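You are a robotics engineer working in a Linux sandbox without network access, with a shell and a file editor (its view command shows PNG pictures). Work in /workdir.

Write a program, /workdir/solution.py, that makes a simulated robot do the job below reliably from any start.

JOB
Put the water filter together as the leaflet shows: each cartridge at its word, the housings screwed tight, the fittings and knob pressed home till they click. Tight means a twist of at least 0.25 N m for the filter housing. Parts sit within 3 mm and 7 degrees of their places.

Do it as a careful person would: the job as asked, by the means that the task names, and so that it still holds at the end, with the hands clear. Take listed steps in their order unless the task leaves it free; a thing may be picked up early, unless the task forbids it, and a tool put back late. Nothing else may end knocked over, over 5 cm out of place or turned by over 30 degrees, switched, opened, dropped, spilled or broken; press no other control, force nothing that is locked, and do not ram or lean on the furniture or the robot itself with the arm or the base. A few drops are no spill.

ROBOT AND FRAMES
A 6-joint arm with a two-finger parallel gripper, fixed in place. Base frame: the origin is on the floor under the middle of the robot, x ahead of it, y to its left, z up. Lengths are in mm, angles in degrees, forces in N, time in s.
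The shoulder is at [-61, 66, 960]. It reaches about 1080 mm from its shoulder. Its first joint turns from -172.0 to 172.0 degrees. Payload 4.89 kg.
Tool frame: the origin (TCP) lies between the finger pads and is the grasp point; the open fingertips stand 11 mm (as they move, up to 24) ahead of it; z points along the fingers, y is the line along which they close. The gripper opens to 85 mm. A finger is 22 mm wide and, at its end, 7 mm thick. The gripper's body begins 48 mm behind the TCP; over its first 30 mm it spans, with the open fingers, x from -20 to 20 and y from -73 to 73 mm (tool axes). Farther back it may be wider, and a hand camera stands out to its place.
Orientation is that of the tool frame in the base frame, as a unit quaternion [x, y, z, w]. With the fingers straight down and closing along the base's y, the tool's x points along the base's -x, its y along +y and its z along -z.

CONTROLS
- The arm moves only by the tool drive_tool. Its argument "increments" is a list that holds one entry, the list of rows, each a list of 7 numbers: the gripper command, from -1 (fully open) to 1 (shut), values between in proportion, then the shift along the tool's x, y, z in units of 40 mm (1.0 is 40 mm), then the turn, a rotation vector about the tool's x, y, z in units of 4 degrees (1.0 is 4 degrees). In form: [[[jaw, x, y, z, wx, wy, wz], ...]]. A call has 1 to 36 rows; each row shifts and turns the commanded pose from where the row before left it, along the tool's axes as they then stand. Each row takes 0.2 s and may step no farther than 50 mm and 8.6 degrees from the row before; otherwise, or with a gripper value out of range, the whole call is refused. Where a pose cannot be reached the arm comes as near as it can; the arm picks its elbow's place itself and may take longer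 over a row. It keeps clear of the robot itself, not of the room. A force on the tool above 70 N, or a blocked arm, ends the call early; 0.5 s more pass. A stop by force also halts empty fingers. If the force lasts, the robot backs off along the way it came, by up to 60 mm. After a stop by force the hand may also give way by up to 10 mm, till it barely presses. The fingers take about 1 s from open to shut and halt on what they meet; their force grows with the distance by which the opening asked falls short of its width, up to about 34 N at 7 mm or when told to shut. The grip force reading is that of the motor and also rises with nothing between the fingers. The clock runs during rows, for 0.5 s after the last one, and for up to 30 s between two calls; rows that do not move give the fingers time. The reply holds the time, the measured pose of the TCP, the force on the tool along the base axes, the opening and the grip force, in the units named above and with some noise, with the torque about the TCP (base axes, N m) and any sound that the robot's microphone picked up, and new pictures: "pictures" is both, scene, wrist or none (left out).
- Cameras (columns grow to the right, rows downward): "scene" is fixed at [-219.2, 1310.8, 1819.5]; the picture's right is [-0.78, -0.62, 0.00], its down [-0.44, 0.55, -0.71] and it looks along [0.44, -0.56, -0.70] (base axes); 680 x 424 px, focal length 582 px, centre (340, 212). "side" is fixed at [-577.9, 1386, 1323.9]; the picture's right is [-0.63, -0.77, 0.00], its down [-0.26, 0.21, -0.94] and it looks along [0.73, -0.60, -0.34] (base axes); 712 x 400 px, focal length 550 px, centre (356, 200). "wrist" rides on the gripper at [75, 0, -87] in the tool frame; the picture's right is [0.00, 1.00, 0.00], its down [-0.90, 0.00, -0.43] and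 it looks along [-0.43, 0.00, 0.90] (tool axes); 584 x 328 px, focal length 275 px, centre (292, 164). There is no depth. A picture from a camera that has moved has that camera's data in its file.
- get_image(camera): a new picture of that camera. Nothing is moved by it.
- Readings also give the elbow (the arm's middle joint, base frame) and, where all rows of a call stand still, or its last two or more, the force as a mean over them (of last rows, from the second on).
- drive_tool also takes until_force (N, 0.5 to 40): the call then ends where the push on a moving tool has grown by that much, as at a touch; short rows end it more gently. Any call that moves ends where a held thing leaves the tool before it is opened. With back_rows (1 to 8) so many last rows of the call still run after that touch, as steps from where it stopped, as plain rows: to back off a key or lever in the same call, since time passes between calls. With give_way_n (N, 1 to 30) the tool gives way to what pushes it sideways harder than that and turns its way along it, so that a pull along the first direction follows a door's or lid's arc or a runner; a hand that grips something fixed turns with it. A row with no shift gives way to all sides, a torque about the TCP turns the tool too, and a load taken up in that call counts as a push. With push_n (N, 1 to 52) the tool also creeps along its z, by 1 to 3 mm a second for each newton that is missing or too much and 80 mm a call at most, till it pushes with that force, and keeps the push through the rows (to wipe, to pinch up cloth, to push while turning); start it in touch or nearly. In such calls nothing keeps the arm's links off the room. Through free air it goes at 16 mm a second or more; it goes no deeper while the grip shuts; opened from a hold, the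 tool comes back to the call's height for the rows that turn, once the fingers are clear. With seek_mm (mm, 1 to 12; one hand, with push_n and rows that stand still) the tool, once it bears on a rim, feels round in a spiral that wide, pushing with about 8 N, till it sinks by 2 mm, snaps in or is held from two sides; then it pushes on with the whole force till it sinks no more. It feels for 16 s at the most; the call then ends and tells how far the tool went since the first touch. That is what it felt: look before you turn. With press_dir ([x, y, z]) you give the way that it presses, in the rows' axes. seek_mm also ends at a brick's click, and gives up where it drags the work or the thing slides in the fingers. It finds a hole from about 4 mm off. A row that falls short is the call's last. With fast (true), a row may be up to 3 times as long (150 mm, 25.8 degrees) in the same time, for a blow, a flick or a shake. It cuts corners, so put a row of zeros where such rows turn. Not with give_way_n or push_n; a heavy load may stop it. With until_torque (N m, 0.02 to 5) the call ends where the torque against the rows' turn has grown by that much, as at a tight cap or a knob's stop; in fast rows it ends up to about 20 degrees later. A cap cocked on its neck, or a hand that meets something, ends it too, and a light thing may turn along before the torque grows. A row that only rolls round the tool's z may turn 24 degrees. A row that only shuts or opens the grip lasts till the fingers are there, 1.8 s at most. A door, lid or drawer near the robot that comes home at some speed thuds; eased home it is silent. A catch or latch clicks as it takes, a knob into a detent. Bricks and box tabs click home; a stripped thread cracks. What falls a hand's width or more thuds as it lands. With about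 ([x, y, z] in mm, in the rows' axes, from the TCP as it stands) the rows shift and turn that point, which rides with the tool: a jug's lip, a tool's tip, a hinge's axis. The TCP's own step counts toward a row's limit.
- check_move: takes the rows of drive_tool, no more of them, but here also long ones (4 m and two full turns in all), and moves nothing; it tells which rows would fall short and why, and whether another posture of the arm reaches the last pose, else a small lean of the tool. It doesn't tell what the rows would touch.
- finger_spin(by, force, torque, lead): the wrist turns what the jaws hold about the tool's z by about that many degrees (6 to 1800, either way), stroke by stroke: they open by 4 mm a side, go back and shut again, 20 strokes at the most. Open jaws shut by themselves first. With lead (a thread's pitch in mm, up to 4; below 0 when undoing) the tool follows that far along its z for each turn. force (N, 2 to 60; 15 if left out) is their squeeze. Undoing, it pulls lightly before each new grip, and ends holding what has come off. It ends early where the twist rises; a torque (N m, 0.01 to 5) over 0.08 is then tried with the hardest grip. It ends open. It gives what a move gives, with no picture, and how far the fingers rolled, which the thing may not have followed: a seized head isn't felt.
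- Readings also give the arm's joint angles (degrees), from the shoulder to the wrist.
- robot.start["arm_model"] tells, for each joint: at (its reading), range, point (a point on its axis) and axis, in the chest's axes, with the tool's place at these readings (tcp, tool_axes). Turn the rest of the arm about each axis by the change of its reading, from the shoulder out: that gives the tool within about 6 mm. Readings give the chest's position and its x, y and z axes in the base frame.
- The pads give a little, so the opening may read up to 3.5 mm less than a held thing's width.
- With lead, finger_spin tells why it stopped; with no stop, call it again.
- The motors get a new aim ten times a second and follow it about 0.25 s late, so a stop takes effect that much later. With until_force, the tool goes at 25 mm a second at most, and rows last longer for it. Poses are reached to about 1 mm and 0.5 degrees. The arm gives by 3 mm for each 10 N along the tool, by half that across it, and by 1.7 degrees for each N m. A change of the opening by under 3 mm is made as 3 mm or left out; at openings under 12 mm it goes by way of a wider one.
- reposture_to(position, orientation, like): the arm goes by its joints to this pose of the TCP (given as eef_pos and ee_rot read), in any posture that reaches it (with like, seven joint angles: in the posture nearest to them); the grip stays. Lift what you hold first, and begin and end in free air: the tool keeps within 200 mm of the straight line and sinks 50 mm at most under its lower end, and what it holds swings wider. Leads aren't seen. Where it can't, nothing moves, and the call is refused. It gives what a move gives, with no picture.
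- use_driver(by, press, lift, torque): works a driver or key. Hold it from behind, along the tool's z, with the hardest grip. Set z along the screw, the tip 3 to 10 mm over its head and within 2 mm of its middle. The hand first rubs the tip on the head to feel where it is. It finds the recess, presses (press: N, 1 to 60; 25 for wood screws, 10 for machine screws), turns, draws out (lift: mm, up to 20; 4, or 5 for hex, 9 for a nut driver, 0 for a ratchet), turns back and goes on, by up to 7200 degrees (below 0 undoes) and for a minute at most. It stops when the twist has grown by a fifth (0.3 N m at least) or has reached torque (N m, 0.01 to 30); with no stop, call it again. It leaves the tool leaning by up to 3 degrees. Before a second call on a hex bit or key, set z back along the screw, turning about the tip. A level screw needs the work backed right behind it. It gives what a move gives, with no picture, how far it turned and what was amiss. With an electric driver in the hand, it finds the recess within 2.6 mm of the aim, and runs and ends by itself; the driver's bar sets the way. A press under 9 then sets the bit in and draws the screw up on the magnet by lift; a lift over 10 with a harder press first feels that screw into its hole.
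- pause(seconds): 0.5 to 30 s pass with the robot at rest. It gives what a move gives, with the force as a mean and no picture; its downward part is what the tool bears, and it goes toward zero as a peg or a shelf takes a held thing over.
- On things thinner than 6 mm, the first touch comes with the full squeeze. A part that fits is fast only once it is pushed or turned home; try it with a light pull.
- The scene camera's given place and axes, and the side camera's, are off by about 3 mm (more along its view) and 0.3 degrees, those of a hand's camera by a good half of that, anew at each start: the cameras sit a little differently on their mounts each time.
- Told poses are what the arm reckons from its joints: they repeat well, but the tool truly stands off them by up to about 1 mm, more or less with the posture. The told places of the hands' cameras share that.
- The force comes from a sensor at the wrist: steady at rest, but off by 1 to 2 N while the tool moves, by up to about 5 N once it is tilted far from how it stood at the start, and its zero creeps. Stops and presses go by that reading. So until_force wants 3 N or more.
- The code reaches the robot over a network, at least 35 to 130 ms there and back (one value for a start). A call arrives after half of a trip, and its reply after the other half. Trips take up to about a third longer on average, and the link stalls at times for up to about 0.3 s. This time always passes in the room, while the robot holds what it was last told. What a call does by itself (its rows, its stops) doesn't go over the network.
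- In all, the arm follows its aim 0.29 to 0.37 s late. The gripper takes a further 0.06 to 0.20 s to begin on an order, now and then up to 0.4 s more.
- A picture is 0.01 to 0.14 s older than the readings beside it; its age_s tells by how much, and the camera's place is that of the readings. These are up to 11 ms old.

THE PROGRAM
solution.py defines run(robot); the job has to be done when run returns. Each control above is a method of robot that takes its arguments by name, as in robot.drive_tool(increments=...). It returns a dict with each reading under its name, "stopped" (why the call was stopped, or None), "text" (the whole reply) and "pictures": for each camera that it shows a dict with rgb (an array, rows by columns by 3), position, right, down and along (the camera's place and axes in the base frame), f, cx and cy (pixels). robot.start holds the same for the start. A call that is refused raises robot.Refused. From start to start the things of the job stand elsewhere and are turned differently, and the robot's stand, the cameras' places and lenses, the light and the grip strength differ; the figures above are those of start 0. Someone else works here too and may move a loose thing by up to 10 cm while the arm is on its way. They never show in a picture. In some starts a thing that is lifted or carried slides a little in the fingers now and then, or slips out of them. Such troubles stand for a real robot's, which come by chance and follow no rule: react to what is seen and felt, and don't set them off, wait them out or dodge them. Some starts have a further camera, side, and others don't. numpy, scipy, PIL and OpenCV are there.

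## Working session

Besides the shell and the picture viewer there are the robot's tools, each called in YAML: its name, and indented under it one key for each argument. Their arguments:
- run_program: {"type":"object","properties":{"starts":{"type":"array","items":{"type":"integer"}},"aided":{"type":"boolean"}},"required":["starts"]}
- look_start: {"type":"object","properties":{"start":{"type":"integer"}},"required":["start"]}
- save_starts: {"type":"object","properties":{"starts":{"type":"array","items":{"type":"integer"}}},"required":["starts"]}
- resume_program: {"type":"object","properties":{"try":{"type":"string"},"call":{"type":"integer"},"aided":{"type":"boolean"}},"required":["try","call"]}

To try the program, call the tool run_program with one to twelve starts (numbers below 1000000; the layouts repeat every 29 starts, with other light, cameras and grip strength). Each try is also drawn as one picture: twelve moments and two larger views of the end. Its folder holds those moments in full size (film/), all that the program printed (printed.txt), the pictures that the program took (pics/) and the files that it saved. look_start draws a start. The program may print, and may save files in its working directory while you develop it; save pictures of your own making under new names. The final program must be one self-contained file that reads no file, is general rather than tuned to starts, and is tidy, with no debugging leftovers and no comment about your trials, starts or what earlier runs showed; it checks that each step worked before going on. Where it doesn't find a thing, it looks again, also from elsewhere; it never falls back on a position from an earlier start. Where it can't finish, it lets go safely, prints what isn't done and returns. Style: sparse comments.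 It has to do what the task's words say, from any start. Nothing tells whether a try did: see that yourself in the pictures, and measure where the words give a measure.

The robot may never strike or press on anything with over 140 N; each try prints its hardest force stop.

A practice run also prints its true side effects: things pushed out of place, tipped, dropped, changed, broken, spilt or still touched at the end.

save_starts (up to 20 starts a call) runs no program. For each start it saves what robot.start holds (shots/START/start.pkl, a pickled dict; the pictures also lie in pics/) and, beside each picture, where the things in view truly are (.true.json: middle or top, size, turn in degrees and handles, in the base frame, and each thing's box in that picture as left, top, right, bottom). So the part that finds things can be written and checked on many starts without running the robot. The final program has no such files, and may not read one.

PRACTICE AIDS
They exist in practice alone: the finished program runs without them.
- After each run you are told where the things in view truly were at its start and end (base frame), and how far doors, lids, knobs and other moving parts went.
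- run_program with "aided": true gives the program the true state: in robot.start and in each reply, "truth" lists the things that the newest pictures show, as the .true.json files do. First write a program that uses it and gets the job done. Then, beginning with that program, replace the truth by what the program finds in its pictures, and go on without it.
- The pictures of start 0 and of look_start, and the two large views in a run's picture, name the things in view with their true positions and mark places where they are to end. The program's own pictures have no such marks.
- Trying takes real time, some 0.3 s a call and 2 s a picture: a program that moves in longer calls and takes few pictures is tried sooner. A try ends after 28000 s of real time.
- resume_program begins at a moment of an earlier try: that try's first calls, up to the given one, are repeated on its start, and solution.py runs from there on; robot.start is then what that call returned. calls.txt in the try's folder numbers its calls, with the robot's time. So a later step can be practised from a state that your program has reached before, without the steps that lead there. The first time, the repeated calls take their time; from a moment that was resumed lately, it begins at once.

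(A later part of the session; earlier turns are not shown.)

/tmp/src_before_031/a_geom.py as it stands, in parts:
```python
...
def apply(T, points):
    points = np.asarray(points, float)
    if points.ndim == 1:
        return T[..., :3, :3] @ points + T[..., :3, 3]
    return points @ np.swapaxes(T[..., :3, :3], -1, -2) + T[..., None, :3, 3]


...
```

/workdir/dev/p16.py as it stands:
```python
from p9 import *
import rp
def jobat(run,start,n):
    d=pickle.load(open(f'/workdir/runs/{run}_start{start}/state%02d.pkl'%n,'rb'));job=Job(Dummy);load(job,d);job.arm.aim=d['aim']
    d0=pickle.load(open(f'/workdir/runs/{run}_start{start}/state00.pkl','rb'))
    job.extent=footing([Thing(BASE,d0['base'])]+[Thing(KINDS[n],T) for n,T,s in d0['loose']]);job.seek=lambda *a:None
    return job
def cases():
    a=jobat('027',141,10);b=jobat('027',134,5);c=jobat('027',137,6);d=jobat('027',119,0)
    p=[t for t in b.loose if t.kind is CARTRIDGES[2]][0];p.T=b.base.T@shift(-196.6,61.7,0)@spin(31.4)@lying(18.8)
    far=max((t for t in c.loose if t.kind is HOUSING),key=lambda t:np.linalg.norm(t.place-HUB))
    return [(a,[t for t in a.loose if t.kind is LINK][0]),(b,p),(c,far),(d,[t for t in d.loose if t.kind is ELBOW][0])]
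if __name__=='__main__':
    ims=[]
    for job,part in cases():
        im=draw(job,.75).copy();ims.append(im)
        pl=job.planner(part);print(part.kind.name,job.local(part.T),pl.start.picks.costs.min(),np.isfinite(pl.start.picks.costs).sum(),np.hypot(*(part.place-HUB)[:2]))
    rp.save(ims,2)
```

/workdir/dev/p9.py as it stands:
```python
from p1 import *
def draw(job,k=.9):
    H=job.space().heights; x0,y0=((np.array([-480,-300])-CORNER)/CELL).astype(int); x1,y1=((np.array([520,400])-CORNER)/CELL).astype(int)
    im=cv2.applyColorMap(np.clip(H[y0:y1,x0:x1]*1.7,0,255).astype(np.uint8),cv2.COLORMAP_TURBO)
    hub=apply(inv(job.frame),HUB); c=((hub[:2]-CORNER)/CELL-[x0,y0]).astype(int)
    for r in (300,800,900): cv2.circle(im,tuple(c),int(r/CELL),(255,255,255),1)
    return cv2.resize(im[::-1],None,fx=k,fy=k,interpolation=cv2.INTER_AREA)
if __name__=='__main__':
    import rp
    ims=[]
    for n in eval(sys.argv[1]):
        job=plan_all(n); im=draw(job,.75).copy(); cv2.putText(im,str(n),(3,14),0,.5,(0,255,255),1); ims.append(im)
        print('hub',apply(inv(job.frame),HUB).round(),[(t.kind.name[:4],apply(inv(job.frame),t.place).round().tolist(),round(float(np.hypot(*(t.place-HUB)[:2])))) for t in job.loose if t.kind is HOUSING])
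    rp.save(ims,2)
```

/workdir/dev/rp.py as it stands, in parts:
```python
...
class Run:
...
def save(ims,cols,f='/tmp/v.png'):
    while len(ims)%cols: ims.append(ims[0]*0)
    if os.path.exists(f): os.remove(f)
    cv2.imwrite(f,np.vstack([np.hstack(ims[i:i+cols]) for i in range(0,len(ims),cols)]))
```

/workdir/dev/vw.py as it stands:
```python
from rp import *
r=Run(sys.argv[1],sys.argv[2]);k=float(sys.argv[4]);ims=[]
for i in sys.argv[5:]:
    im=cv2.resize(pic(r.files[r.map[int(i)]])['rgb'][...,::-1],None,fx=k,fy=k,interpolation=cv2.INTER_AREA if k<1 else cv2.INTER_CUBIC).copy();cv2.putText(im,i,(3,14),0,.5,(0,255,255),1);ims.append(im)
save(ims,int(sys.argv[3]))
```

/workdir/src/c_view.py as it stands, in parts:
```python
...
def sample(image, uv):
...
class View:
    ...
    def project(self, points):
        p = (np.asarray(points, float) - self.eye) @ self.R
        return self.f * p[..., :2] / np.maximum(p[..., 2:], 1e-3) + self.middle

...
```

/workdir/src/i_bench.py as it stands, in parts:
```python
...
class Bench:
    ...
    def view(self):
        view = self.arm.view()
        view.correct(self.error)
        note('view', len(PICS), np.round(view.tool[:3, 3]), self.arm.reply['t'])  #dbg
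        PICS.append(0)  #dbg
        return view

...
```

run_program:
  starts: [1024,1025,1026,1027,1028,1029,1030,1031]

```text
start 1024: the program ran to its end; ended at 985 s after 355 calls; force stops 0; side effects: none; picture: runs/041_start1024/film.png
truly, at the start (base frame, mm): filter base middle [462.0, -497.0, 767.0], turned 179.0 degrees; housing seal middle [553.0, -365.0, 755.0], turned 167.0 degrees; silt cartridge middle [629.0, -616.0, 783.0], turned -118.0 degrees; housing seal middle [468.0, -344.0, 755.0], turned 167.0 degrees; carbon cartridge middle [653.0, -339.0, 783.0], turned -3.0 degrees; housing seal middle [382.0, -324.0, 755.0], turned 167.0 degrees; mineral cartridge middle [671.0, -483.0, 783.0], turned 175.0 degrees; link tube middle [91.0, -419.0, 763.0], turned 112.0 degrees; link tube middle [359.0, -638.0, 763.0], turned -6.0 degrees; filter housing middle [746.0, -360.0, 768.0], turned -46.0 degrees; filter housing middle [766.0, -484.0, 768.0], turned 23.0 degrees; filter housing middle [751.0, -614.0, 768.0], turned 125.0 degrees; inlet elbow middle [74.0, -487.0, 748.0], turned -5.0 degrees; drain stopper middle [178.0, -331.0, 748.0], turned -141.0 degrees; pressure gauge middle [147.0, -635.0, 758.0], turned -47.0 degrees; filter spout middle [142.0, -744.0, 749.0], turned 162.0 degrees
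truly, at the end (base frame, mm): filter base middle [461.0, -500.0, 767.0], turned 179.0 degrees; housing seal middle [546.0, -534.0, 771.0], turned 168.0 degrees; silt cartridge middle [546.0, -534.0, 811.0], turned -88.0 degrees; housing seal middle [460.0, -531.0, 771.0], turned -164.0 degrees; carbon cartridge middle [460.0, -532.0, 811.0], turned 12.0 degrees; housing seal middle [374.0, -530.0, 771.0], turned -159.0 degrees; mineral cartridge middle [374.0, -529.0, 811.0], turned 175.0 degrees; link tube middle [407.0, -456.0, 791.0], turned 178.0 degrees; link tube middle [515.0, -459.0, 791.0], turned 179.0 degrees; filter housing middle [374.0, -530.0, 823.0], turned -93.0 degrees; filter housing middle [546.0, -534.0, 823.0], turned 83.0 degrees; filter housing middle [460.0, -532.0, 823.0], turned -120.0 degrees; inlet elbow middle [600.0, -461.0, 787.0], turned 176.0 degrees; drain stopper middle [562.0, -460.0, 782.0], turned -179.0 degrees; pressure gauge middle [462.0, -458.0, 786.0], turned 180.0 degrees; filter spout middle [331.0, -436.0, 832.0], turned 179.0 degrees
The water filter is assembled.

start 1025: the program ran to its end; ended at 926 s after 337 calls; force stops 0; side effects: none; picture: runs/041_start1025/film.png
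truly, at the start (base frame, mm): filter base middle [394.0, -457.0, 767.0], turned 178.0 degrees; housing seal middle [526.0, -311.0, 755.0], turned -174.0 degrees; silt cartridge middle [627.0, -593.0, 783.0], turned -150.0 degrees; housing seal middle [438.0, -320.0, 755.0], turned -174.0 degrees; carbon cartridge middle [603.0, -425.0, 783.0], turned -78.0 degrees; housing seal middle [351.0, -329.0, 755.0], turned -174.0 degrees; mineral cartridge middle [545.0, -578.0, 783.0], turned 180.0 degrees; link tube middle [44.0, -382.0, 763.0], turned -86.0 degrees; link tube middle [184.0, -629.0, 763.0], turned -128.0 degrees; filter housing middle [684.0, -345.0, 768.0], turned 7.0 degrees; filter housing middle [732.0, -466.0, 768.0], turned 152.0 degrees; filter housing middle [713.0, -610.0, 768.0], turned -90.0 degrees; inlet elbow middle [140.0, -292.0, 748.0], turned -47.0 degrees; drain stopper middle [242.0, -276.0, 748.0], turned -150.0 degrees; pressure gauge middle [74.0, -514.0, 758.0], turned -42.0 degrees; filter spout middle [337.0, -586.0, 749.0], turned -56.0 degrees
truly, at the end (base frame, mm): filter base middle [393.0, -458.0, 767.0], turned 178.0 degrees; housing seal middle [306.0, -486.0, 771.0], turned -175.0 degrees; silt cartridge middle [478.0, -493.0, 811.0], turned -135.0 degrees; housing seal middle [478.0, -492.0, 771.0], turned -177.0 degrees; carbon cartridge middle [393.0, -490.0, 811.0], turned -64.0 degrees; housing seal middle [391.0, -490.0, 771.0], turned -160.0 degrees; mineral cartridge middle [306.0, -487.0, 811.0], turned -166.0 degrees; link tube middle [341.0, -413.0, 791.0], turned -2.0 degrees; link tube middle [448.0, -418.0, 791.0], turned 178.0 degrees; filter housing middle [392.0, -490.0, 823.0], turned -41.0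 degrees; filter housing middle [478.0, -493.0, 823.0], turned 94.0 degrees; filter housing middle [306.0, -486.0, 823.0], turned -127.0 degrees; inlet elbow middle [533.0, -421.0, 787.0], turned 177.0 degrees; drain stopper middle [495.0, -419.0, 782.0], turned -2.0 degrees; pressure gauge middle [395.0, -416.0, 786.0], turned 179.0 degrees; filter spout middle [264.0, -392.0, 832.0], turned 178.0 degrees
The water filter is assembled.

start 1026: the program ran to its end; ended at 914 s after 343 calls; force stops 0; side effects: none; picture: runs/041_start1026/film.png
truly, at the start (base frame, mm): filter base middle [419.0, -520.0, 767.0], turned -175.0 degrees; housing seal middle [480.0, -387.0, 755.0], turned 177.0 degrees; silt cartridge middle [503.0, -660.0, 783.0], turned -104.0 degrees; housing seal middle [392.0, -382.0, 755.0], turned 177.0 degrees; carbon cartridge middle [577.0, -355.0, 783.0], turned 158.0 degrees; housing seal middle [304.0, -377.0, 755.0], turned 177.0 degrees; mineral cartridge middle [654.0, -517.0, 783.0], turned -179.0 degrees; link tube middle [363.0, -647.0, 763.0], turned 66.0 degrees; link tube middle [268.0, -688.0, 763.0], turned -108.0 degrees; filter housing middle [696.0, -448.0, 768.0], turned -5.0 degrees; filter housing middle [637.0, -607.0, 768.0], turned 81.0 degrees; filter housing middle [682.0, -702.0, 768.0], turned -140.0 degrees; inlet elbow middle [124.0, -782.0, 748.0], turned 157.0 degrees; drain stopper middle [311.0, -670.0, 748.0], turned -104.0 degrees; pressure gauge middle [411.0, -655.0, 758.0], turned 1.0 degrees; filter spout middle [152.0, -647.0, 749.0], turned -50.0 degrees
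truly, at the end (base frame, mm): filter base middle [419.0, -519.0, 767.0], turned -175.0 degrees; housing seal middle [508.0, -545.0, 771.0], turned 160.0 degrees; silt cartridge middle [507.0, -544.0, 811.0], turned -74.0 degrees; housing seal middle [421.0, -551.0, 771.0], turned -172.0 degrees; carbon cartridge middle [421.0, -552.0, 811.0], turned 158.0 degrees; housing seal middle [336.0, -558.0, 771.0], turned 177.0 degrees; mineral cartridge middle [336.0, -558.0, 811.0], turned -178.0 degrees; link tube middle [470.0, -473.0, 791.0], turned 5.0 degrees; link tube middle [361.0, -482.0, 791.0], turned -176.0 degrees; filter housing middle [507.0, -544.0, 823.0], turned 87.0 degrees; filter housing middle [421.0, -551.0, 823.0], turned 74.0 degrees; filter housing middle [336.0, -558.0, 823.0], turned 117.0 degrees; inlet elbow middle [553.0, -466.0, 787.0], turned -176.0 degrees; drain stopper middle [515.0, -469.0, 782.0], turned 18.0 degrees; pressure gauge middle [415.0, -477.0, 786.0], turned -175.0 degrees; filter spout middle [283.0, -469.0, 832.0], turned -175.0 degrees
The water filter is assembled.

start 1027: the program ran to its end; ended at 975 s after 359 calls; force stops 0; side effects: none; picture: runs/041_start1027/film.png
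truly, at the start (base frame, mm): filter base middle [510.0, -477.0, 767.0], turned -180.0 degrees; housing seal middle [556.0, -336.0, 755.0], turned 178.0 degrees; silt cartridge middle [620.0, -624.0, 783.0], turned 121.0 degrees; housing seal middle [468.0, -333.0, 755.0], turned 178.0 degrees; carbon cartridge middle [699.0, -333.0, 783.0], turned -7.0 degrees; housing seal middle [380.0, -330.0, 755.0], turned 178.0 degrees; mineral cartridge middle [714.0, -451.0, 783.0], turned 179.0 degrees; link tube middle [219.0, -292.0, 763.0], turned -166.0 degrees; link tube middle [134.0, -424.0, 763.0], turned -174.0 degrees; filter housing middle [772.0, -378.0, 789.0], turned 175.0 degrees; filter housing middle [799.0, -504.0, 768.0], turned 116.0 degrees; filter housing middle [730.0, -600.0, 768.0], turned 67.0 degrees; inlet elbow middle [188.0, -631.0, 748.0], turned 141.0 degrees; drain stopper middle [413.0, -587.0, 748.0], turned 140.0 degrees; pressure gauge middle [524.0, -600.0, 758.0], turned -175.0 degrees; filter spout middle [334.0, -562.0, 749.0], turned 124.0 degrees
truly, at the end (base frame, mm): filter base middle [508.0, -476.0, 767.0], turned 180.0 degrees; housing seal middle [594.0, -508.0, 771.0], turned 161.0 degrees; silt cartridge middle [594.0, -508.0, 811.0], turned 135.0 degrees; housing seal middle [509.0, -508.0, 771.0], turned -165.0 degrees; carbon cartridge middle [509.0, -508.0, 811.0], turned 26.0 degrees; housing seal middle [422.0, -508.0, 771.0], turned 180.0 degrees; mineral cartridge middle [422.0, -508.0, 811.0], turned -166.0 degrees; link tube middle [562.0, -435.0, 791.0], turned 180.0 degrees; link tube middle [454.0, -434.0, 791.0], turned 179.0 degrees; filter housing middle [422.0, -508.0, 823.0], turned 156.0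 degrees; filter housing middle [594.0, -509.0, 823.0], turned 96.0 degrees; filter housing middle [508.0, -508.0, 823.0], turned 68.0 degrees; inlet elbow middle [647.0, -435.0, 787.0], turned -179.0 degrees; drain stopper middle [609.0, -435.0, 782.0], turned 42.0 degrees; pressure gauge middle [509.0, -434.0, 786.0], turned -179.0 degrees; filter spout middle [378.0, -415.0, 832.0], turned 180.0 degrees
The water filter is assembled.

start 1028: the program ran to its end; ended at 962 s after 352 calls; force stops 0; side effects: none; picture: runs/041_start1028/film.png
truly, at the start (base frame, mm): filter base middle [554.0, -552.0, 767.0], turned -178.0 degrees; housing seal middle [643.0, -429.0, 755.0], turned -180.0 degrees; silt cartridge middle [579.0, -692.0, 783.0], turned -83.0 degrees; housing seal middle [555.0, -430.0, 755.0], turned -180.0 degrees; carbon cartridge middle [748.0, -429.0, 783.0], turned 2.0 degrees; housing seal middle [467.0, -430.0, 755.0], turned -180.0 degrees; mineral cartridge middle [752.0, -539.0, 783.0], turned 100.0 degrees; link tube middle [339.0, -739.0, 763.0], turned -30.0 degrees; link tube middle [311.0, -399.0, 763.0], turned -49.0 degrees; filter housing middle [855.0, -479.0, 768.0], turned -164.0 degrees; filter housing middle [855.0, -576.0, 789.0], turned 157.0 degrees; filter housing middle [793.0, -692.0, 768.0], turned -138.0 degrees; inlet elbow middle [193.0, -596.0, 748.0], turned 132.0 degrees; drain stopper middle [250.0, -781.0, 748.0], turned 63.0 degrees; pressure gauge middle [412.0, -739.0, 758.0], turned 157.0 degrees; filter spout middle [192.0, -484.0, 749.0], turned 13.0 degrees
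truly, at the end (base frame, mm): filter base middle [554.0, -552.0, 767.0], turned -178.0 degrees; housing seal middle [642.0, -582.0, 771.0], turned 163.0 degrees; silt cartridge middle [641.0, -582.0, 811.0], turned -97.0 degrees; housing seal middle [555.0, -585.0, 771.0], turned 153.0 degrees; carbon cartridge middle [556.0, -585.0, 811.0], turned -43.0 degrees; housing seal middle [469.0, -586.0, 771.0], turned 151.0 degrees; mineral cartridge middle [469.0, -587.0, 811.0], turned 55.0 degrees; link tube middle [498.0, -512.0, 791.0], turned -178.0 degrees; link tube middle [608.0, -509.0, 791.0], turned 2.0 degrees; filter housing middle [469.0, -587.0, 823.0], turned 127.0 degrees; filter housing middle [641.0, -582.0, 823.0], turned 174.0 degrees; filter housing middle [555.0, -584.0, 823.0], turned 119.0 degrees; inlet elbow middle [692.0, -507.0, 787.0], turned 180.0 degrees; drain stopper middle [653.0, -508.0, 782.0], turned 104.0 degrees; pressure gauge middle [553.0, -510.0, 786.0], turned -179.0 degrees; filter spout middle [422.0, -495.0, 832.0], turned -178.0 degrees
The water filter is assembled.

start 1029: the program ran to its end; ended at 1010 s after 392 calls; force stops 0; side effects: none; picture: runs/041_start1029/film.png
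truly, at the start (base frame, mm): filter base middle [528.0, -552.0, 767.0], turned -180.0 degrees; housing seal middle [614.0, -411.0, 755.0], turned -176.0 degrees; silt cartridge middle [732.0, -697.0, 783.0], turned -94.0 degrees; housing seal middle [526.0, -417.0, 755.0], turned -176.0 degrees; carbon cartridge middle [707.0, -429.0, 783.0], turned 167.0 degrees; housing seal middle [439.0, -424.0, 755.0], turned -176.0 degrees; mineral cartridge middle [747.0, -586.0, 783.0], turned -8.0 degrees; link tube middle [321.0, -703.0, 763.0], turned 45.0 degrees; link tube middle [268.0, -870.0, 763.0], turned -90.0 degrees; filter housing middle [802.0, -441.0, 768.0], turned -35.0 degrees; filter housing middle [858.0, -593.0, 768.0], turned -34.0 degrees; filter housing middle [836.0, -696.0, 768.0], turned -159.0 degrees; inlet elbow middle [121.0, -638.0, 748.0], turned 80.0 degrees; drain stopper middle [206.0, -725.0, 748.0], turned 142.0 degrees; pressure gauge middle [410.0, -664.0, 758.0], turned -14.0 degrees; filter spout middle [245.0, -432.0, 749.0], turned 4.0 degrees
truly, at the end (base frame, mm): filter base middle [528.0, -553.0, 767.0], turned -179.0 degrees; housing seal middle [614.0, -584.0, 771.0], turned 84.0 degrees; silt cartridge middle [614.0, -584.0, 811.0], turned -93.0 degrees; housing seal middle [529.0, -585.0, 771.0], turned 137.0 degrees; carbon cartridge middle [528.0, -586.0, 811.0], turned 122.0 degrees; housing seal middle [442.0, -586.0, 771.0], turned -152.0 degrees; mineral cartridge middle [443.0, -586.0, 811.0], turned -68.0 degrees; link tube middle [582.0, -511.0, 791.0], turned 1.0 degrees; link tube middle [473.0, -512.0, 791.0], turned -180.0 degrees; filter housing middle [614.0, -584.0, 823.0], turned 55.0 degrees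; filter housing middle [442.0, -586.0, 823.0], turned -125.0 degrees; filter housing middle [528.0, -585.0, 823.0], turned 113.0 degrees; inlet elbow middle [666.0, -509.0, 787.0], turned -176.0 degrees; drain stopper middle [627.0, -510.0, 782.0], turned 65.0 degrees; pressure gauge middle [527.0, -511.0, 786.0], turned -180.0 degrees; filter spout middle [397.0, -494.0, 832.0], turned 178.0 degrees
The water filter is assembled.

start 1030: the program ran to its end; ended at 795 s after 287 calls; force stops 0; side effects: none; picture: runs/041_start1030/film.png
truly, at the start (base frame, mm): filter base middle [478.0, 453.0, 767.0], turned -93.0 degrees; housing seal middle [328.0, 559.0, 755.0], turned -97.0 degrees; silt cartridge middle [622.0, 589.0, 783.0], turned -149.0 degrees; housing seal middle [318.0, 472.0, 755.0], turned -97.0 degrees; carbon cartridge middle [399.0, 698.0, 783.0], turned 167.0 degrees; housing seal middle [307.0, 385.0, 755.0], turned -97.0 degrees; mineral cartridge middle [562.0, 676.0, 783.0], turned -127.0 degrees; link tube middle [605.0, 433.0, 763.0], turned 52.0 degrees; link tube middle [714.0, 107.0, 763.0], turned -73.0 degrees; filter housing middle [391.0, 775.0, 768.0], turned -10.0 degrees; filter housing middle [475.0, 747.0, 789.0], turned -90.0 degrees; filter housing middle [680.0, 755.0, 768.0], turned -29.0 degrees; inlet elbow middle [415.0, 45.0, 748.0], turned 147.0 degrees; drain stopper middle [472.0, 108.0, 748.0], turned 169.0 degrees; pressure gauge middle [299.0, 295.0, 758.0], turned 83.0 degrees; filter spout middle [645.0, 242.0, 749.0], turned -141.0 degrees
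truly, at the end (base frame, mm): filter base middle [477.0, 453.0, 767.0], turned -93.0 degrees; housing seal middle [514.0, 537.0, 771.0], turned -108.0 degrees; silt cartridge middle [514.0, 537.0, 811.0], turned -104.0 degrees; housing seal middle [510.0, 452.0, 771.0], turned -76.0 degrees; carbon cartridge middle [510.0, 452.0, 811.0], turned 107.0 degrees; housing seal middle [505.0, 365.0, 771.0], turned -71.0 degrees; mineral cartridge middle [505.0, 366.0, 811.0], turned -112.0 degrees; link tube middle [438.0, 508.0, 791.0], turned -93.0 degrees; link tube middle [433.0, 400.0, 791.0], turned -93.0 degrees; filter housing middle [513.0, 537.0, 823.0], turned -8.0 degrees; filter housing middle [509.0, 451.0, 823.0], turned -81.0 degrees; filter housing middle [505.0, 366.0, 823.0], turned -144.0 degrees; inlet elbow middle [442.0, 593.0, 787.0], turned -94.0 degrees; drain stopper middle [440.0, 555.0, 782.0], turned 88.0 degrees; pressure gauge middle [435.0, 455.0, 786.0], turned -92.0 degrees; filter spout middle [410.0, 325.0, 832.0], turned -93.0 degrees
The water filter is assembled.

start 1031: the program ran to its end; ended at 1009 s after 368 calls; force stops 0; side effects: none; picture: runs/041_start1031/film.png
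truly, at the start (base frame, mm): filter base middle [547.0, -457.0, 767.0], turned 180.0 degrees; housing seal middle [625.0, -329.0, 755.0], turned -177.0 degrees; silt cartridge middle [612.0, -595.0, 783.0], turned 106.0 degrees; housing seal middle [537.0, -334.0, 755.0], turned -177.0 degrees; carbon cartridge middle [765.0, -355.0, 783.0], turned 104.0 degrees; housing seal middle [449.0, -338.0, 755.0], turned -177.0 degrees; mineral cartridge middle [751.0, -483.0, 783.0], turned -70.0 degrees; link tube middle [263.0, -307.0, 763.0], turned 26.0 degrees; link tube middle [205.0, -383.0, 763.0], turned 38.0 degrees; filter housing middle [852.0, -325.0, 789.0], turned -165.0 degrees; filter housing middle [856.0, -500.0, 768.0], turned 116.0 degrees; filter housing middle [851.0, -659.0, 768.0], turned -147.0 degrees; inlet elbow middle [260.0, -649.0, 748.0], turned -23.0 degrees; drain stopper middle [515.0, -636.0, 748.0], turned -146.0 degrees; pressure gauge middle [442.0, -574.0, 758.0], turned -143.0 degrees; filter spout middle [186.0, -521.0, 749.0], turned 62.0 degrees
truly, at the end (base frame, mm): filter base middle [547.0, -457.0, 767.0], turned -180.0 degrees; housing seal middle [634.0, -489.0, 771.0], turned -177.0 degrees; silt cartridge middle [634.0, -488.0, 811.0], turned 137.0 degrees; housing seal middle [547.0, -490.0, 771.0], turned -160.0 degrees; carbon cartridge middle [548.0, -489.0, 811.0], turned 74.0 degrees; housing seal middle [461.0, -489.0, 771.0], turned -160.0 degrees; mineral cartridge middle [462.0, -489.0, 811.0], turned -55.0 degrees; link tube middle [602.0, -415.0, 791.0], turned 0.0 degrees; link tube middle [494.0, -415.0, 791.0], turned 0.0 degrees; filter housing middle [633.0, -489.0, 823.0], turned -171.0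 degrees; filter housing middle [547.0, -489.0, 823.0], turned 123.0 degrees; filter housing middle [461.0, -489.0, 823.0], turned -103.0 degrees; inlet elbow middle [686.0, -415.0, 787.0], turned -178.0 degrees; drain stopper middle [647.0, -415.0, 782.0], turned 105.0 degrees; pressure gauge middle [547.0, -415.0, 786.0], turned -180.0 degrees; filter spout middle [416.0, -396.0, 832.0], turned -180.0 degrees
The water filter is assembled.
```

```bash
cd /workdir/runs; for s in 1024 1025 1026 1027 1028 1029 1030 1031; do f=041_start$s/log.txt; echo "$s dropped $(grep -c '^dropped' $f) seek $(grep -c '^seek' $f) review $(grep -c '^REVIEW' $f) hitch $(grep -c '^HITCH' $f) cuts $(grep -c '^travel cut' $f) snaps $(grep '^press' $f | grep -c snap) slid $(grep -c SLID $f) carries $(grep -c '^CARRY' $f) twists $(grep '^stroke' $f | awk '$3>0.24{printf "%s ",$3}')"; done; grep -h "heard" 039_*/log.txt 04[01]_*/log.txt | grep -o "heard: [a-z ,]*" | sort | uniq -c; cd ../dev; cat > p40.py <<'EOF'
from p16 import *
ims=[]
for s in range(1000,1029):
    run='038' if s<1008 else '039' if s<1016 else '040' if s<1024 else '041'
    r=rp.Run(run,s,0); v=r.view(11,85)
    x,y=np.meshgrid(np.arange(-150,150,.85),np.arange(15,-70,-.85))
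    P=apply(r.base,np.stack([x,y,0*x+28],-1).reshape(-1,3))
    im=sample(v.rgb.astype(np.float32),v.project(P)).reshape(*x.shape,3)[...,::-1].clip(0,255).astype(np.uint8).copy()
    cv2.putText(im,str(s%29),(2,14),0,.5,(0,0,255),1); ims.append(im)
rp.save(ims,4)
EOF
python3 p40.py
```

```text
1024 dropped 1 seek 2 review 1 hitch 0 cuts 1 snaps 5 slid 0 carries 22 twists 0.44 0.4 0.49 
1025 dropped 0 seek 0 review 0 hitch 0 cuts 0 snaps 5 slid 1 carries 21 twists 0.55 0.4 0.46 
1026 dropped 0 seek 0 review 0 hitch 0 cuts 0 snaps 5 slid 0 carries 20 twists 0.41 0.47 0.61 
1027 dropped 2 seek 2 review 2 hitch 0 cuts 0 snaps 5 slid 0 carries 21 twists 0.37 0.43 0.35 
1028 dropped 0 seek 2 review 0 hitch 0 cuts 1 snaps 5 slid 0 carries 25 twists 0.41 0.59 0.44 
1029 dropped 1 seek 1 review 1 hitch 0 cuts 0 snaps 5 slid 0 carries 21 twists 0.49 0.43 0.44 
1030 dropped 0 seek 0 review 0 hitch 0 cuts 0 snaps 5 slid 0 carries 19 twists 0.39 0.43 0.4 
1031 dropped 2 seek 2 review 2 hitch 0 cuts 1 snaps 5 slid 0 carries 25 twists 0.37 0.46 0.48 
    247 heard: snap
      2 heard: thud, thud
```

View /tmp/v.png

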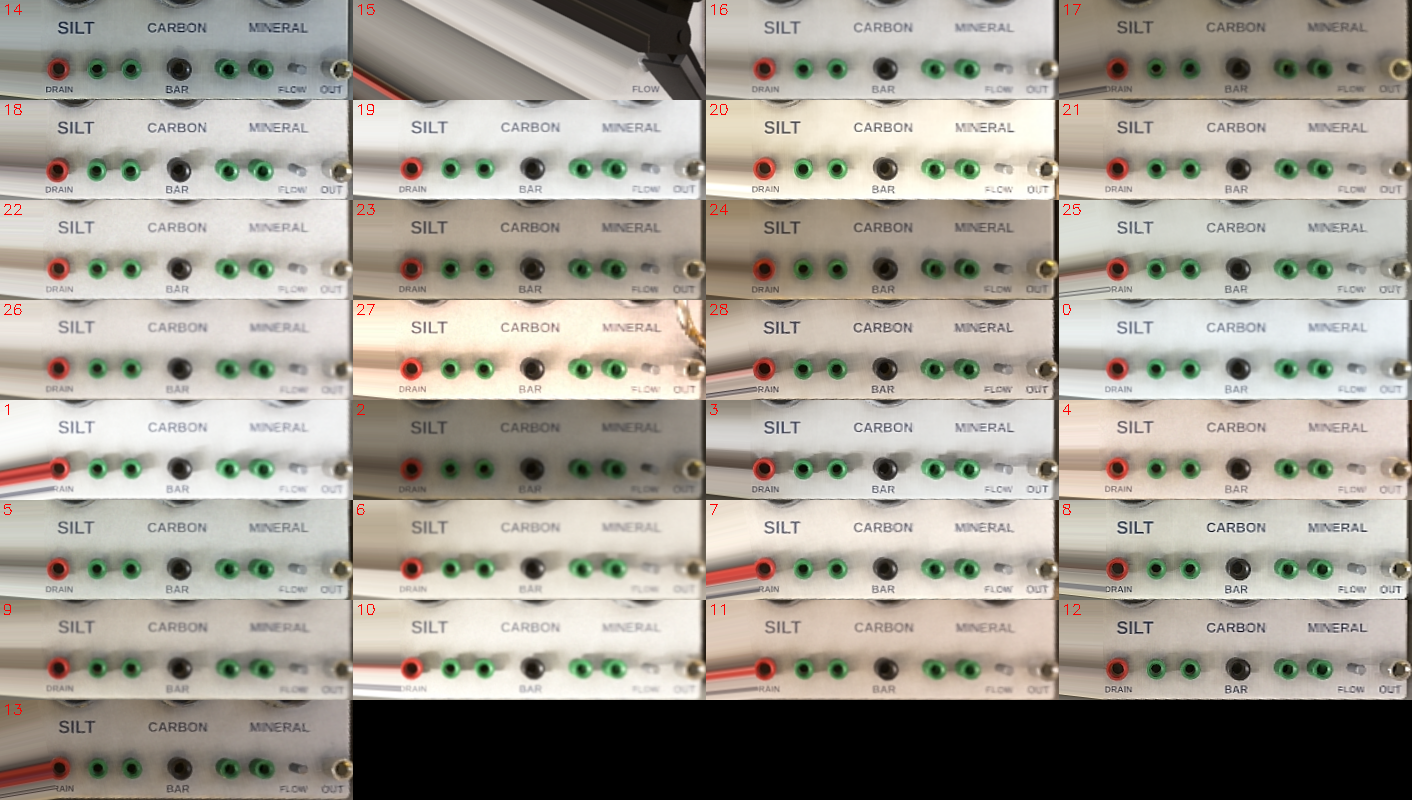

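```bash
cd /workdir/dev; python3 vw.py 041 1030 2 0.8 11 12
```

```text
(no output)
```

View /tmp/v.png

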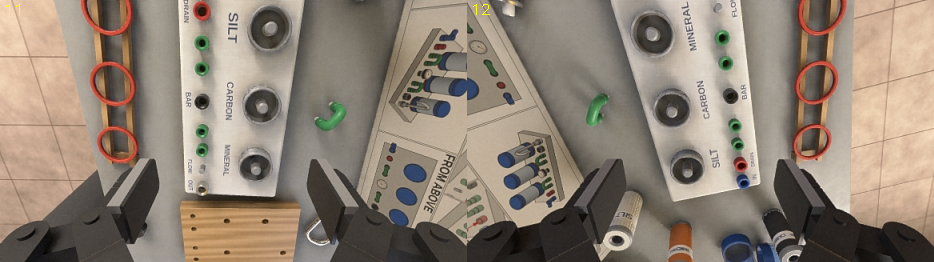

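run_program:
  starts: [1032,1033,1036,1040,1042,1047,1057,1058]

```text
start 1032: the program ran to its end; ended at 1055 s after 381 calls; force stops 0; side effects: none; picture: runs/042_start1032/film.png
truly, at the start (base frame, mm): filter base middle [441.0, 504.0, 767.0], turned -88.0 degrees; housing seal middle [300.0, 634.0, 755.0], turned -100.0 degrees; silt cartridge middle [519.0, 704.0, 783.0], turned 2.0 degrees; housing seal middle [284.0, 547.0, 755.0], turned -100.0 degrees; carbon cartridge middle [325.0, 716.0, 783.0], turned -7.0 degrees; housing seal middle [268.0, 461.0, 755.0], turned -100.0 degrees; mineral cartridge middle [387.0, 719.0, 783.0], turned 16.0 degrees; link tube middle [527.0, 126.0, 763.0], turned -76.0 degrees; link tube middle [559.0, 336.0, 763.0], turned -178.0 degrees; filter housing middle [314.0, 798.0, 789.0], turned -79.0 degrees; filter housing middle [412.0, 810.0, 789.0], turned -89.0 degrees; filter housing middle [580.0, 871.0, 768.0], turned -27.0 degrees; inlet elbow middle [305.0, 161.0, 748.0], turned -62.0 degrees; drain stopper middle [550.0, 429.0, 748.0], turned 59.0 degrees; pressure gauge middle [567.0, 486.0, 758.0], turned -91.0 degrees; filter spout middle [269.0, 316.0, 756.0], turned -108.0 degrees
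truly, at the end (base frame, mm): filter base middle [441.0, 504.0, 767.0], turned -88.0 degrees; housing seal middle [471.0, 591.0, 771.0], turned -115.0 degrees; silt cartridge middle [470.0, 591.0, 811.0], turned 32.0 degrees; housing seal middle [473.0, 504.0, 771.0], turned -90.0 degrees; carbon cartridge middle [473.0, 505.0, 811.0], turned -22.0 degrees; housing seal middle [476.0, 420.0, 771.0], turned -88.0 degrees; mineral cartridge middle [476.0, 419.0, 811.0], turned 16.0 degrees; link tube middle [401.0, 450.0, 791.0], turned 92.0 degrees; link tube middle [397.0, 557.0, 791.0], turned 92.0 degrees; filter housing middle [471.0, 591.0, 823.0], turned -70.0 degrees; filter housing middle [473.0, 505.0, 823.0], turned -95.0 degrees; filter housing middle [476.0, 419.0, 823.0], turned 25.0 degrees; inlet elbow middle [395.0, 641.0, 787.0], turned -88.0 degrees; drain stopper middle [396.0, 603.0, 782.0], turned -175.0 degrees; pressure gauge middle [399.0, 503.0, 786.0], turned -87.0 degrees; filter spout middle [385.0, 371.0, 832.0], turned -89.0 degrees
The water filter is assembled.

start 1033: the program ran to its end; ended at 894 s after 344 calls; force stops 0; side effects: none; picture: runs/042_start1033/film.png
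truly, at the start (base frame, mm): filter base middle [493.0, -471.0, 767.0], turned 178.0 degrees; housing seal middle [627.0, -303.0, 755.0], turned -174.0 degrees; silt cartridge middle [676.0, -607.0, 783.0], turned -27.0 degrees; housing seal middle [539.0, -312.0, 755.0], turned -174.0 degrees; carbon cartridge middle [691.0, -423.0, 783.0], turned -129.0 degrees; housing seal middle [452.0, -321.0, 755.0], turned -174.0 degrees; mineral cartridge middle [713.0, -526.0, 783.0], turned 43.0 degrees; link tube middle [291.0, -289.0, 763.0], turned -108.0 degrees; link tube middle [229.0, -679.0, 763.0], turned 46.0 degrees; filter housing middle [774.0, -372.0, 789.0], turned -151.0 degrees; filter housing middle [818.0, -478.0, 789.0], turned -170.0 degrees; filter housing middle [779.0, -681.0, 789.0], turned -152.0 degrees; inlet elbow middle [603.0, -587.0, 748.0], turned -62.0 degrees; drain stopper middle [519.0, -616.0, 748.0], turned 110.0 degrees; pressure gauge middle [181.0, -379.0, 758.0], turned 16.0 degrees; filter spout middle [424.0, -606.0, 749.0], turned 122.0 degrees
truly, at the end (base frame, mm): filter base middle [494.0, -471.0, 767.0], turned 178.0 degrees; housing seal middle [407.0, -501.0, 771.0], turned 168.0 degrees; silt cartridge middle [579.0, -506.0, 811.0], turned -12.0 degrees; housing seal middle [579.0, -506.0, 771.0], turned -176.0 degrees; carbon cartridge middle [494.0, -503.0, 811.0], turned -122.0 degrees; housing seal middle [492.0, -504.0, 771.0], turned -159.0 degrees; mineral cartridge middle [408.0, -501.0, 811.0], turned 61.0 degrees; link tube middle [549.0, -431.0, 791.0], turned 178.0 degrees; link tube middle [442.0, -428.0, 791.0], turned -2.0 degrees; filter housing middle [493.0, -503.0, 823.0], turned -160.0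 degrees; filter housing middle [579.0, -506.0, 823.0], turned -170.0 degrees; filter housing middle [407.0, -501.0, 823.0], turned -171.0 degrees; inlet elbow middle [634.0, -433.0, 787.0], turned 179.0 degrees; drain stopper middle [595.0, -432.0, 782.0], turned 12.0 degrees; pressure gauge middle [495.0, -429.0, 786.0], turned 179.0 degrees; filter spout middle [366.0, -407.0, 832.0], turned 175.0 degrees
The water filter is assembled.

start 1036: the program ran to its end; ended at 1221 s after 512 calls; force stops 0; side effects: none; picture: runs/042_start1036/film.png
truly, at the start (base frame, mm): filter base middle [560.0, -527.0, 767.0], turned -180.0 degrees; housing seal middle [648.0, -383.0, 755.0], turned -180.0 degrees; silt cartridge middle [766.0, -656.0, 783.0], turned -87.0 degrees; housing seal middle [560.0, -383.0, 755.0], turned -180.0 degrees; carbon cartridge middle [749.0, -475.0, 783.0], turned 15.0 degrees; housing seal middle [472.0, -383.0, 755.0], turned -180.0 degrees; mineral cartridge middle [757.0, -555.0, 783.0], turned 166.0 degrees; link tube middle [337.0, -651.0, 763.0], turned 32.0 degrees; link tube middle [226.0, -508.0, 763.0], turned 80.0 degrees; filter housing middle [844.0, -409.0, 768.0], turned -165.0 degrees; filter housing middle [840.0, -563.0, 768.0], turned -172.0 degrees; filter housing middle [870.0, -688.0, 768.0], turned 73.0 degrees; inlet elbow middle [302.0, -338.0, 748.0], turned -10.0 degrees; drain stopper middle [233.0, -553.0, 748.0], turned -91.0 degrees; pressure gauge middle [452.0, -651.0, 758.0], turned 137.0 degrees; filter spout middle [383.0, -324.0, 744.0], turned 86.0 degrees
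truly, at the end (base frame, mm): filter base middle [561.0, -527.0, 767.0], turned -180.0 degrees; housing seal middle [646.0, -559.0, 771.0], turned 167.0 degrees; silt cartridge middle [647.0, -559.0, 811.0], turned -71.0 degrees; housing seal middle [560.0, -559.0, 771.0], turned -163.0 degrees; carbon cartridge middle [561.0, -559.0, 811.0], turned 34.0 degrees; housing seal middle [474.0, -560.0, 771.0], turned -149.0 degrees; mineral cartridge middle [475.0, -560.0, 811.0], turned -179.0 degrees; link tube middle [615.0, -485.0, 791.0], turned 0.0 degrees; link tube middle [507.0, -485.0, 791.0], turned 0.0 degrees; filter housing middle [475.0, -560.0, 823.0], turned -99.0 degrees; filter housing middle [647.0, -559.0, 823.0], turned 97.0 degrees; filter housing middle [561.0, -559.0, 823.0], turned 40.0 degrees; inlet elbow middle [699.0, -485.0, 787.0], turned 180.0 degrees; drain stopper middle [660.0, -485.0, 782.0], turned 124.0 degrees; pressure gauge middle [560.0, -485.0, 786.0], turned -177.0 degrees; filter spout middle [430.0, -467.0, 832.0], turned 179.0 degrees
The water filter is assembled.

start 1040: the program ran to its end; ended at 1048 s after 418 calls; force stops 0; side effects: none; picture: runs/042_start1040/film.png
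truly, at the start (base frame, mm): filter base middle [512.0, -569.0, 767.0], turned -176.0 degrees; housing seal middle [602.0, -435.0, 755.0], turned 175.0 degrees; silt cartridge middle [640.0, -714.0, 783.0], turned -10.0 degrees; housing seal middle [514.0, -427.0, 755.0], turned 175.0 degrees; carbon cartridge middle [713.0, -437.0, 783.0], turned -160.0 degrees; housing seal middle [427.0, -419.0, 755.0], turned 175.0 degrees; mineral cartridge middle [717.0, -690.0, 783.0], turned -88.0 degrees; link tube middle [162.0, -636.0, 747.0], turned -21.0 degrees; link tube middle [360.0, -385.0, 763.0], turned 97.0 degrees; filter housing middle [816.0, -484.0, 768.0], turned 46.0 degrees; filter housing middle [734.0, -606.0, 768.0], turned -167.0 degrees; filter housing middle [809.0, -729.0, 768.0], turned -57.0 degrees; inlet elbow middle [196.0, -724.0, 748.0], turned -126.0 degrees; drain stopper middle [127.0, -538.0, 748.0], turned 93.0 degrees; pressure gauge middle [181.0, -431.0, 758.0], turned -89.0 degrees; filter spout middle [359.0, -743.0, 749.0], turned 115.0 degrees
truly, at the end (base frame, mm): filter base middle [511.0, -569.0, 767.0], turned -176.0 degrees; housing seal middle [599.0, -595.0, 771.0], turned 174.0 degrees; silt cartridge middle [600.0, -596.0, 811.0], turned 5.0 degrees; housing seal middle [513.0, -601.0, 771.0], turned 169.0 degrees; carbon cartridge middle [514.0, -601.0, 811.0], turned -145.0 degrees; housing seal middle [428.0, -607.0, 771.0], turned 172.0 degrees; mineral cartridge middle [427.0, -607.0, 811.0], turned -88.0 degrees; link tube middle [455.0, -530.0, 791.0], turned 4.0 degrees; link tube middle [563.0, -524.0, 791.0], turned 4.0 degrees; filter housing middle [428.0, -606.0, 823.0], turned 105.0 degrees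; filter housing middle [599.0, -596.0, 823.0], turned 102.0 degrees; filter housing middle [513.0, -601.0, 823.0], turned 164.0 degrees; inlet elbow middle [647.0, -518.0, 787.0], turned -177.0 degrees; drain stopper middle [609.0, -521.0, 782.0], turned 92.0 degrees; pressure gauge middle [509.0, -527.0, 786.0], turned -176.0 degrees; filter spout middle [377.0, -516.0, 832.0], turned -176.0 degrees
The water filter is assembled.

start 1042: the program ran to its end; ended at 885 s after 325 calls; force stops 0; side effects: none; picture: runs/042_start1042/film.png
truly, at the start (base frame, mm): filter base middle [520.0, -474.0, 767.0], turned 179.0 degrees; housing seal middle [608.0, -335.0, 755.0], turned -178.0 degrees; silt cartridge middle [581.0, -634.0, 783.0], turned -27.0 degrees; housing seal middle [520.0, -338.0, 755.0], turned -178.0 degrees; carbon cartridge middle [705.0, -345.0, 783.0], turned 169.0 degrees; housing seal middle [432.0, -342.0, 755.0], turned -178.0 degrees; mineral cartridge middle [714.0, -469.0, 783.0], turned 62.0 degrees; link tube middle [388.0, -601.0, 763.0], turned -114.0 degrees; link tube middle [328.0, -626.0, 763.0], turned -167.0 degrees; filter housing middle [815.0, -393.0, 768.0], turned 141.0 degrees; filter housing middle [788.0, -500.0, 789.0], turned -178.0 degrees; filter housing middle [735.0, -621.0, 768.0], turned 11.0 degrees; inlet elbow middle [221.0, -658.0, 748.0], turned 19.0 degrees; drain stopper middle [115.0, -356.0, 748.0], turned 105.0 degrees; pressure gauge middle [294.0, -332.0, 758.0], turned -135.0 degrees; filter spout middle [369.0, -461.0, 768.0], turned 13.0 degrees
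truly, at the end (base frame, mm): filter base middle [519.0, -473.0, 767.0], turned 179.0 degrees; housing seal middle [604.0, -506.0, 771.0], turned 179.0 degrees; silt cartridge middle [605.0, -506.0, 811.0], turned -27.0 degrees; housing seal middle [518.0, -505.0, 771.0], turned -162.0 degrees; carbon cartridge middle [519.0, -505.0, 811.0], turned 169.0 degrees; housing seal middle [432.0, -504.0, 771.0], turned -179.0 degrees; mineral cartridge middle [433.0, -504.0, 811.0], turned 62.0 degrees; link tube middle [574.0, -432.0, 791.0], turned -1.0 degrees; link tube middle [465.0, -430.0, 791.0], turned 179.0 degrees; filter housing middle [432.0, -504.0, 823.0], turned 100.0 degrees; filter housing middle [604.0, -506.0, 823.0], turned 172.0 degrees; filter housing middle [518.0, -505.0, 823.0], turned 114.0 degrees; inlet elbow middle [658.0, -433.0, 787.0], turned 179.0 degrees; drain stopper middle [619.0, -432.0, 782.0], turned 17.0 degrees; pressure gauge middle [519.0, -431.0, 786.0], turned -179.0 degrees; filter spout middle [388.0, -411.0, 832.0], turned 180.0 degrees
The water filter is assembled.

start 1047: the program ran to its end; ended at 984 s after 360 calls; force stops 0; side effects: none; picture: runs/042_start1047/film.png
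truly, at the start (base frame, mm): filter base middle [469.0, -458.0, 767.0], turned -179.0 degrees; housing seal middle [565.0, -318.0, 755.0], turned 175.0 degrees; silt cartridge middle [545.0, -589.0, 783.0], turned -106.0 degrees; housing seal middle [478.0, -311.0, 755.0], turned 175.0 degrees; carbon cartridge middle [659.0, -353.0, 783.0], turned -69.0 degrees; housing seal middle [390.0, -304.0, 755.0], turned 175.0 degrees; mineral cartridge middle [669.0, -437.0, 783.0], turned 9.0 degrees; link tube middle [104.0, -305.0, 763.0], turned -150.0 degrees; link tube middle [81.0, -410.0, 763.0], turned 119.0 degrees; filter housing middle [762.0, -355.0, 768.0], turned -170.0 degrees; filter housing middle [775.0, -476.0, 768.0], turned -109.0 degrees; filter housing middle [754.0, -672.0, 768.0], turned 141.0 degrees; inlet elbow middle [218.0, -373.0, 748.0], turned 29.0 degrees; drain stopper middle [427.0, -618.0, 748.0], turned -35.0 degrees; pressure gauge middle [297.0, -335.0, 758.0], turned -38.0 degrees; filter spout middle [84.0, -534.0, 749.0], turned 52.0 degrees
truly, at the end (base frame, mm): filter base middle [469.0, -458.0, 767.0], turned -179.0 degrees; housing seal middle [556.0, -489.0, 771.0], turned -177.0 degrees; silt cartridge middle [555.0, -490.0, 811.0], turned -91.0 degrees; housing seal middle [469.0, -491.0, 771.0], turned -172.0 degrees; carbon cartridge middle [469.0, -491.0, 811.0], turned -54.0 degrees; housing seal middle [383.0, -492.0, 771.0], turned 176.0 degrees; mineral cartridge middle [384.0, -492.0, 811.0], turned -11.0 degrees; link tube middle [523.0, -416.0, 791.0], turned 1.0 degrees; link tube middle [414.0, -417.0, 791.0], turned -179.0 degrees; filter housing middle [555.0, -490.0, 823.0], turned 73.0 degrees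; filter housing middle [469.0, -490.0, 823.0], turned 82.0 degrees; filter housing middle [383.0, -491.0, 823.0], turned 108.0 degrees; inlet elbow middle [607.0, -415.0, 787.0], turned -179.0 degrees; drain stopper middle [569.0, -415.0, 782.0], turned -4.0 degrees; pressure gauge middle [469.0, -417.0, 786.0], turned -179.0 degrees; filter spout middle [337.0, -399.0, 832.0], turned -178.0 degrees
The water filter is assembled.

start 1057: the program ran to its end; ended at 1015 s after 429 calls; force stops 0; side effects: none; picture: runs/042_start1057/film.png
truly, at the start (base frame, mm): filter base middle [554.0, -552.0, 767.0], turned -178.0 degrees; housing seal middle [643.0, -429.0, 755.0], turned -180.0 degrees; silt cartridge middle [579.0, -692.0, 783.0], turned -83.0 degrees; housing seal middle [555.0, -430.0, 755.0], turned -180.0 degrees; carbon cartridge middle [748.0, -429.0, 783.0], turned 2.0 degrees; housing seal middle [467.0, -430.0, 755.0], turned -180.0 degrees; mineral cartridge middle [752.0, -539.0, 783.0], turned 100.0 degrees; link tube middle [339.0, -739.0, 763.0], turned -30.0 degrees; link tube middle [311.0, -399.0, 763.0], turned -49.0 degrees; filter housing middle [855.0, -479.0, 768.0], turned -164.0 degrees; filter housing middle [855.0, -576.0, 789.0], turned 157.0 degrees; filter housing middle [793.0, -692.0, 768.0], turned -138.0 degrees; inlet elbow middle [193.0, -596.0, 748.0], turned 132.0 degrees; drain stopper middle [250.0, -781.0, 748.0], turned 63.0 degrees; pressure gauge middle [412.0, -739.0, 758.0], turned 157.0 degrees; filter spout middle [192.0, -484.0, 749.0], turned 13.0 degrees
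truly, at the end (base frame, mm): filter base middle [554.0, -551.0, 767.0], turned -178.0 degrees; housing seal middle [641.0, -580.0, 771.0], turned 159.0 degrees; silt cartridge middle [641.0, -581.0, 811.0], turned -47.0 degrees; housing seal middle [554.0, -583.0, 771.0], turned -151.0 degrees; carbon cartridge middle [555.0, -583.0, 811.0], turned 17.0 degrees; housing seal middle [469.0, -585.0, 771.0], turned -171.0 degrees; mineral cartridge middle [469.0, -585.0, 811.0], turned 115.0 degrees; link tube middle [499.0, -511.0, 791.0], turned 2.0 degrees; link tube middle [607.0, -508.0, 791.0], turned 2.0 degrees; filter housing middle [469.0, -586.0, 823.0], turned 132.0 degrees; filter housing middle [641.0, -581.0, 823.0], turned 148.0 degrees; filter housing middle [555.0, -583.0, 823.0], turned 144.0 degrees; inlet elbow middle [691.0, -505.0, 787.0], turned -178.0 degrees; drain stopper middle [652.0, -507.0, 782.0], turned 139.0 degrees; pressure gauge middle [553.0, -509.0, 786.0], turned -178.0 degrees; filter spout middle [422.0, -494.0, 832.0], turned 180.0 degrees
The water filter is assembled.

start 1058: the program ran to its end; ended at 1354 s after 553 calls; force stops 0; side effects: none; picture: runs/042_start1058/film.png
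truly, at the start (base frame, mm): filter base middle [528.0, -552.0, 767.0], turned -180.0 degrees; housing seal middle [614.0, -411.0, 755.0], turned -176.0 degrees; silt cartridge middle [732.0, -697.0, 783.0], turned -94.0 degrees; housing seal middle [526.0, -417.0, 755.0], turned -176.0 degrees; carbon cartridge middle [707.0, -429.0, 783.0], turned 167.0 degrees; housing seal middle [439.0, -424.0, 755.0], turned -176.0 degrees; mineral cartridge middle [747.0, -586.0, 783.0], turned -8.0 degrees; link tube middle [321.0, -703.0, 763.0], turned 45.0 degrees; link tube middle [268.0, -870.0, 763.0], turned -90.0 degrees; filter housing middle [802.0, -441.0, 768.0], turned -35.0 degrees; filter housing middle [858.0, -593.0, 768.0], turned -34.0 degrees; filter housing middle [836.0, -696.0, 768.0], turned -159.0 degrees; inlet elbow middle [121.0, -638.0, 748.0], turned 80.0 degrees; drain stopper middle [206.0, -725.0, 748.0], turned 142.0 degrees; pressure gauge middle [410.0, -664.0, 758.0], turned -14.0 degrees; filter spout middle [245.0, -432.0, 749.0], turned 4.0 degrees
truly, at the end (base frame, mm): filter base middle [529.0, -552.0, 767.0], turned -180.0 degrees; housing seal middle [614.0, -584.0, 771.0], turned -178.0 degrees; silt cartridge middle [614.0, -584.0, 811.0], turned -79.0 degrees; housing seal middle [528.0, -585.0, 771.0], turned -162.0 degrees; carbon cartridge middle [529.0, -584.0, 811.0], turned -178.0 degrees; housing seal middle [442.0, -585.0, 771.0], turned -156.0 degrees; mineral cartridge middle [443.0, -584.0, 811.0], turned -8.0 degrees; link tube middle [583.0, -510.0, 791.0], turned 0.0 degrees; link tube middle [474.0, -511.0, 791.0], turned -180.0 degrees; filter housing middle [615.0, -584.0, 823.0], turned -57.0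 degrees; filter housing middle [443.0, -585.0, 823.0], turned -128.0 degrees; filter housing middle [529.0, -584.0, 823.0], turned 105.0 degrees; inlet elbow middle [667.0, -510.0, 787.0], turned -178.0 degrees; drain stopper middle [628.0, -510.0, 782.0], turned 89.0 degrees; pressure gauge middle [528.0, -510.0, 786.0], turned -179.0 degrees; filter spout middle [247.0, -433.0, 749.0], turned 5.0 degrees
Stopped: the knob lies where it cannot be gripped
Not done: knob, spout
```

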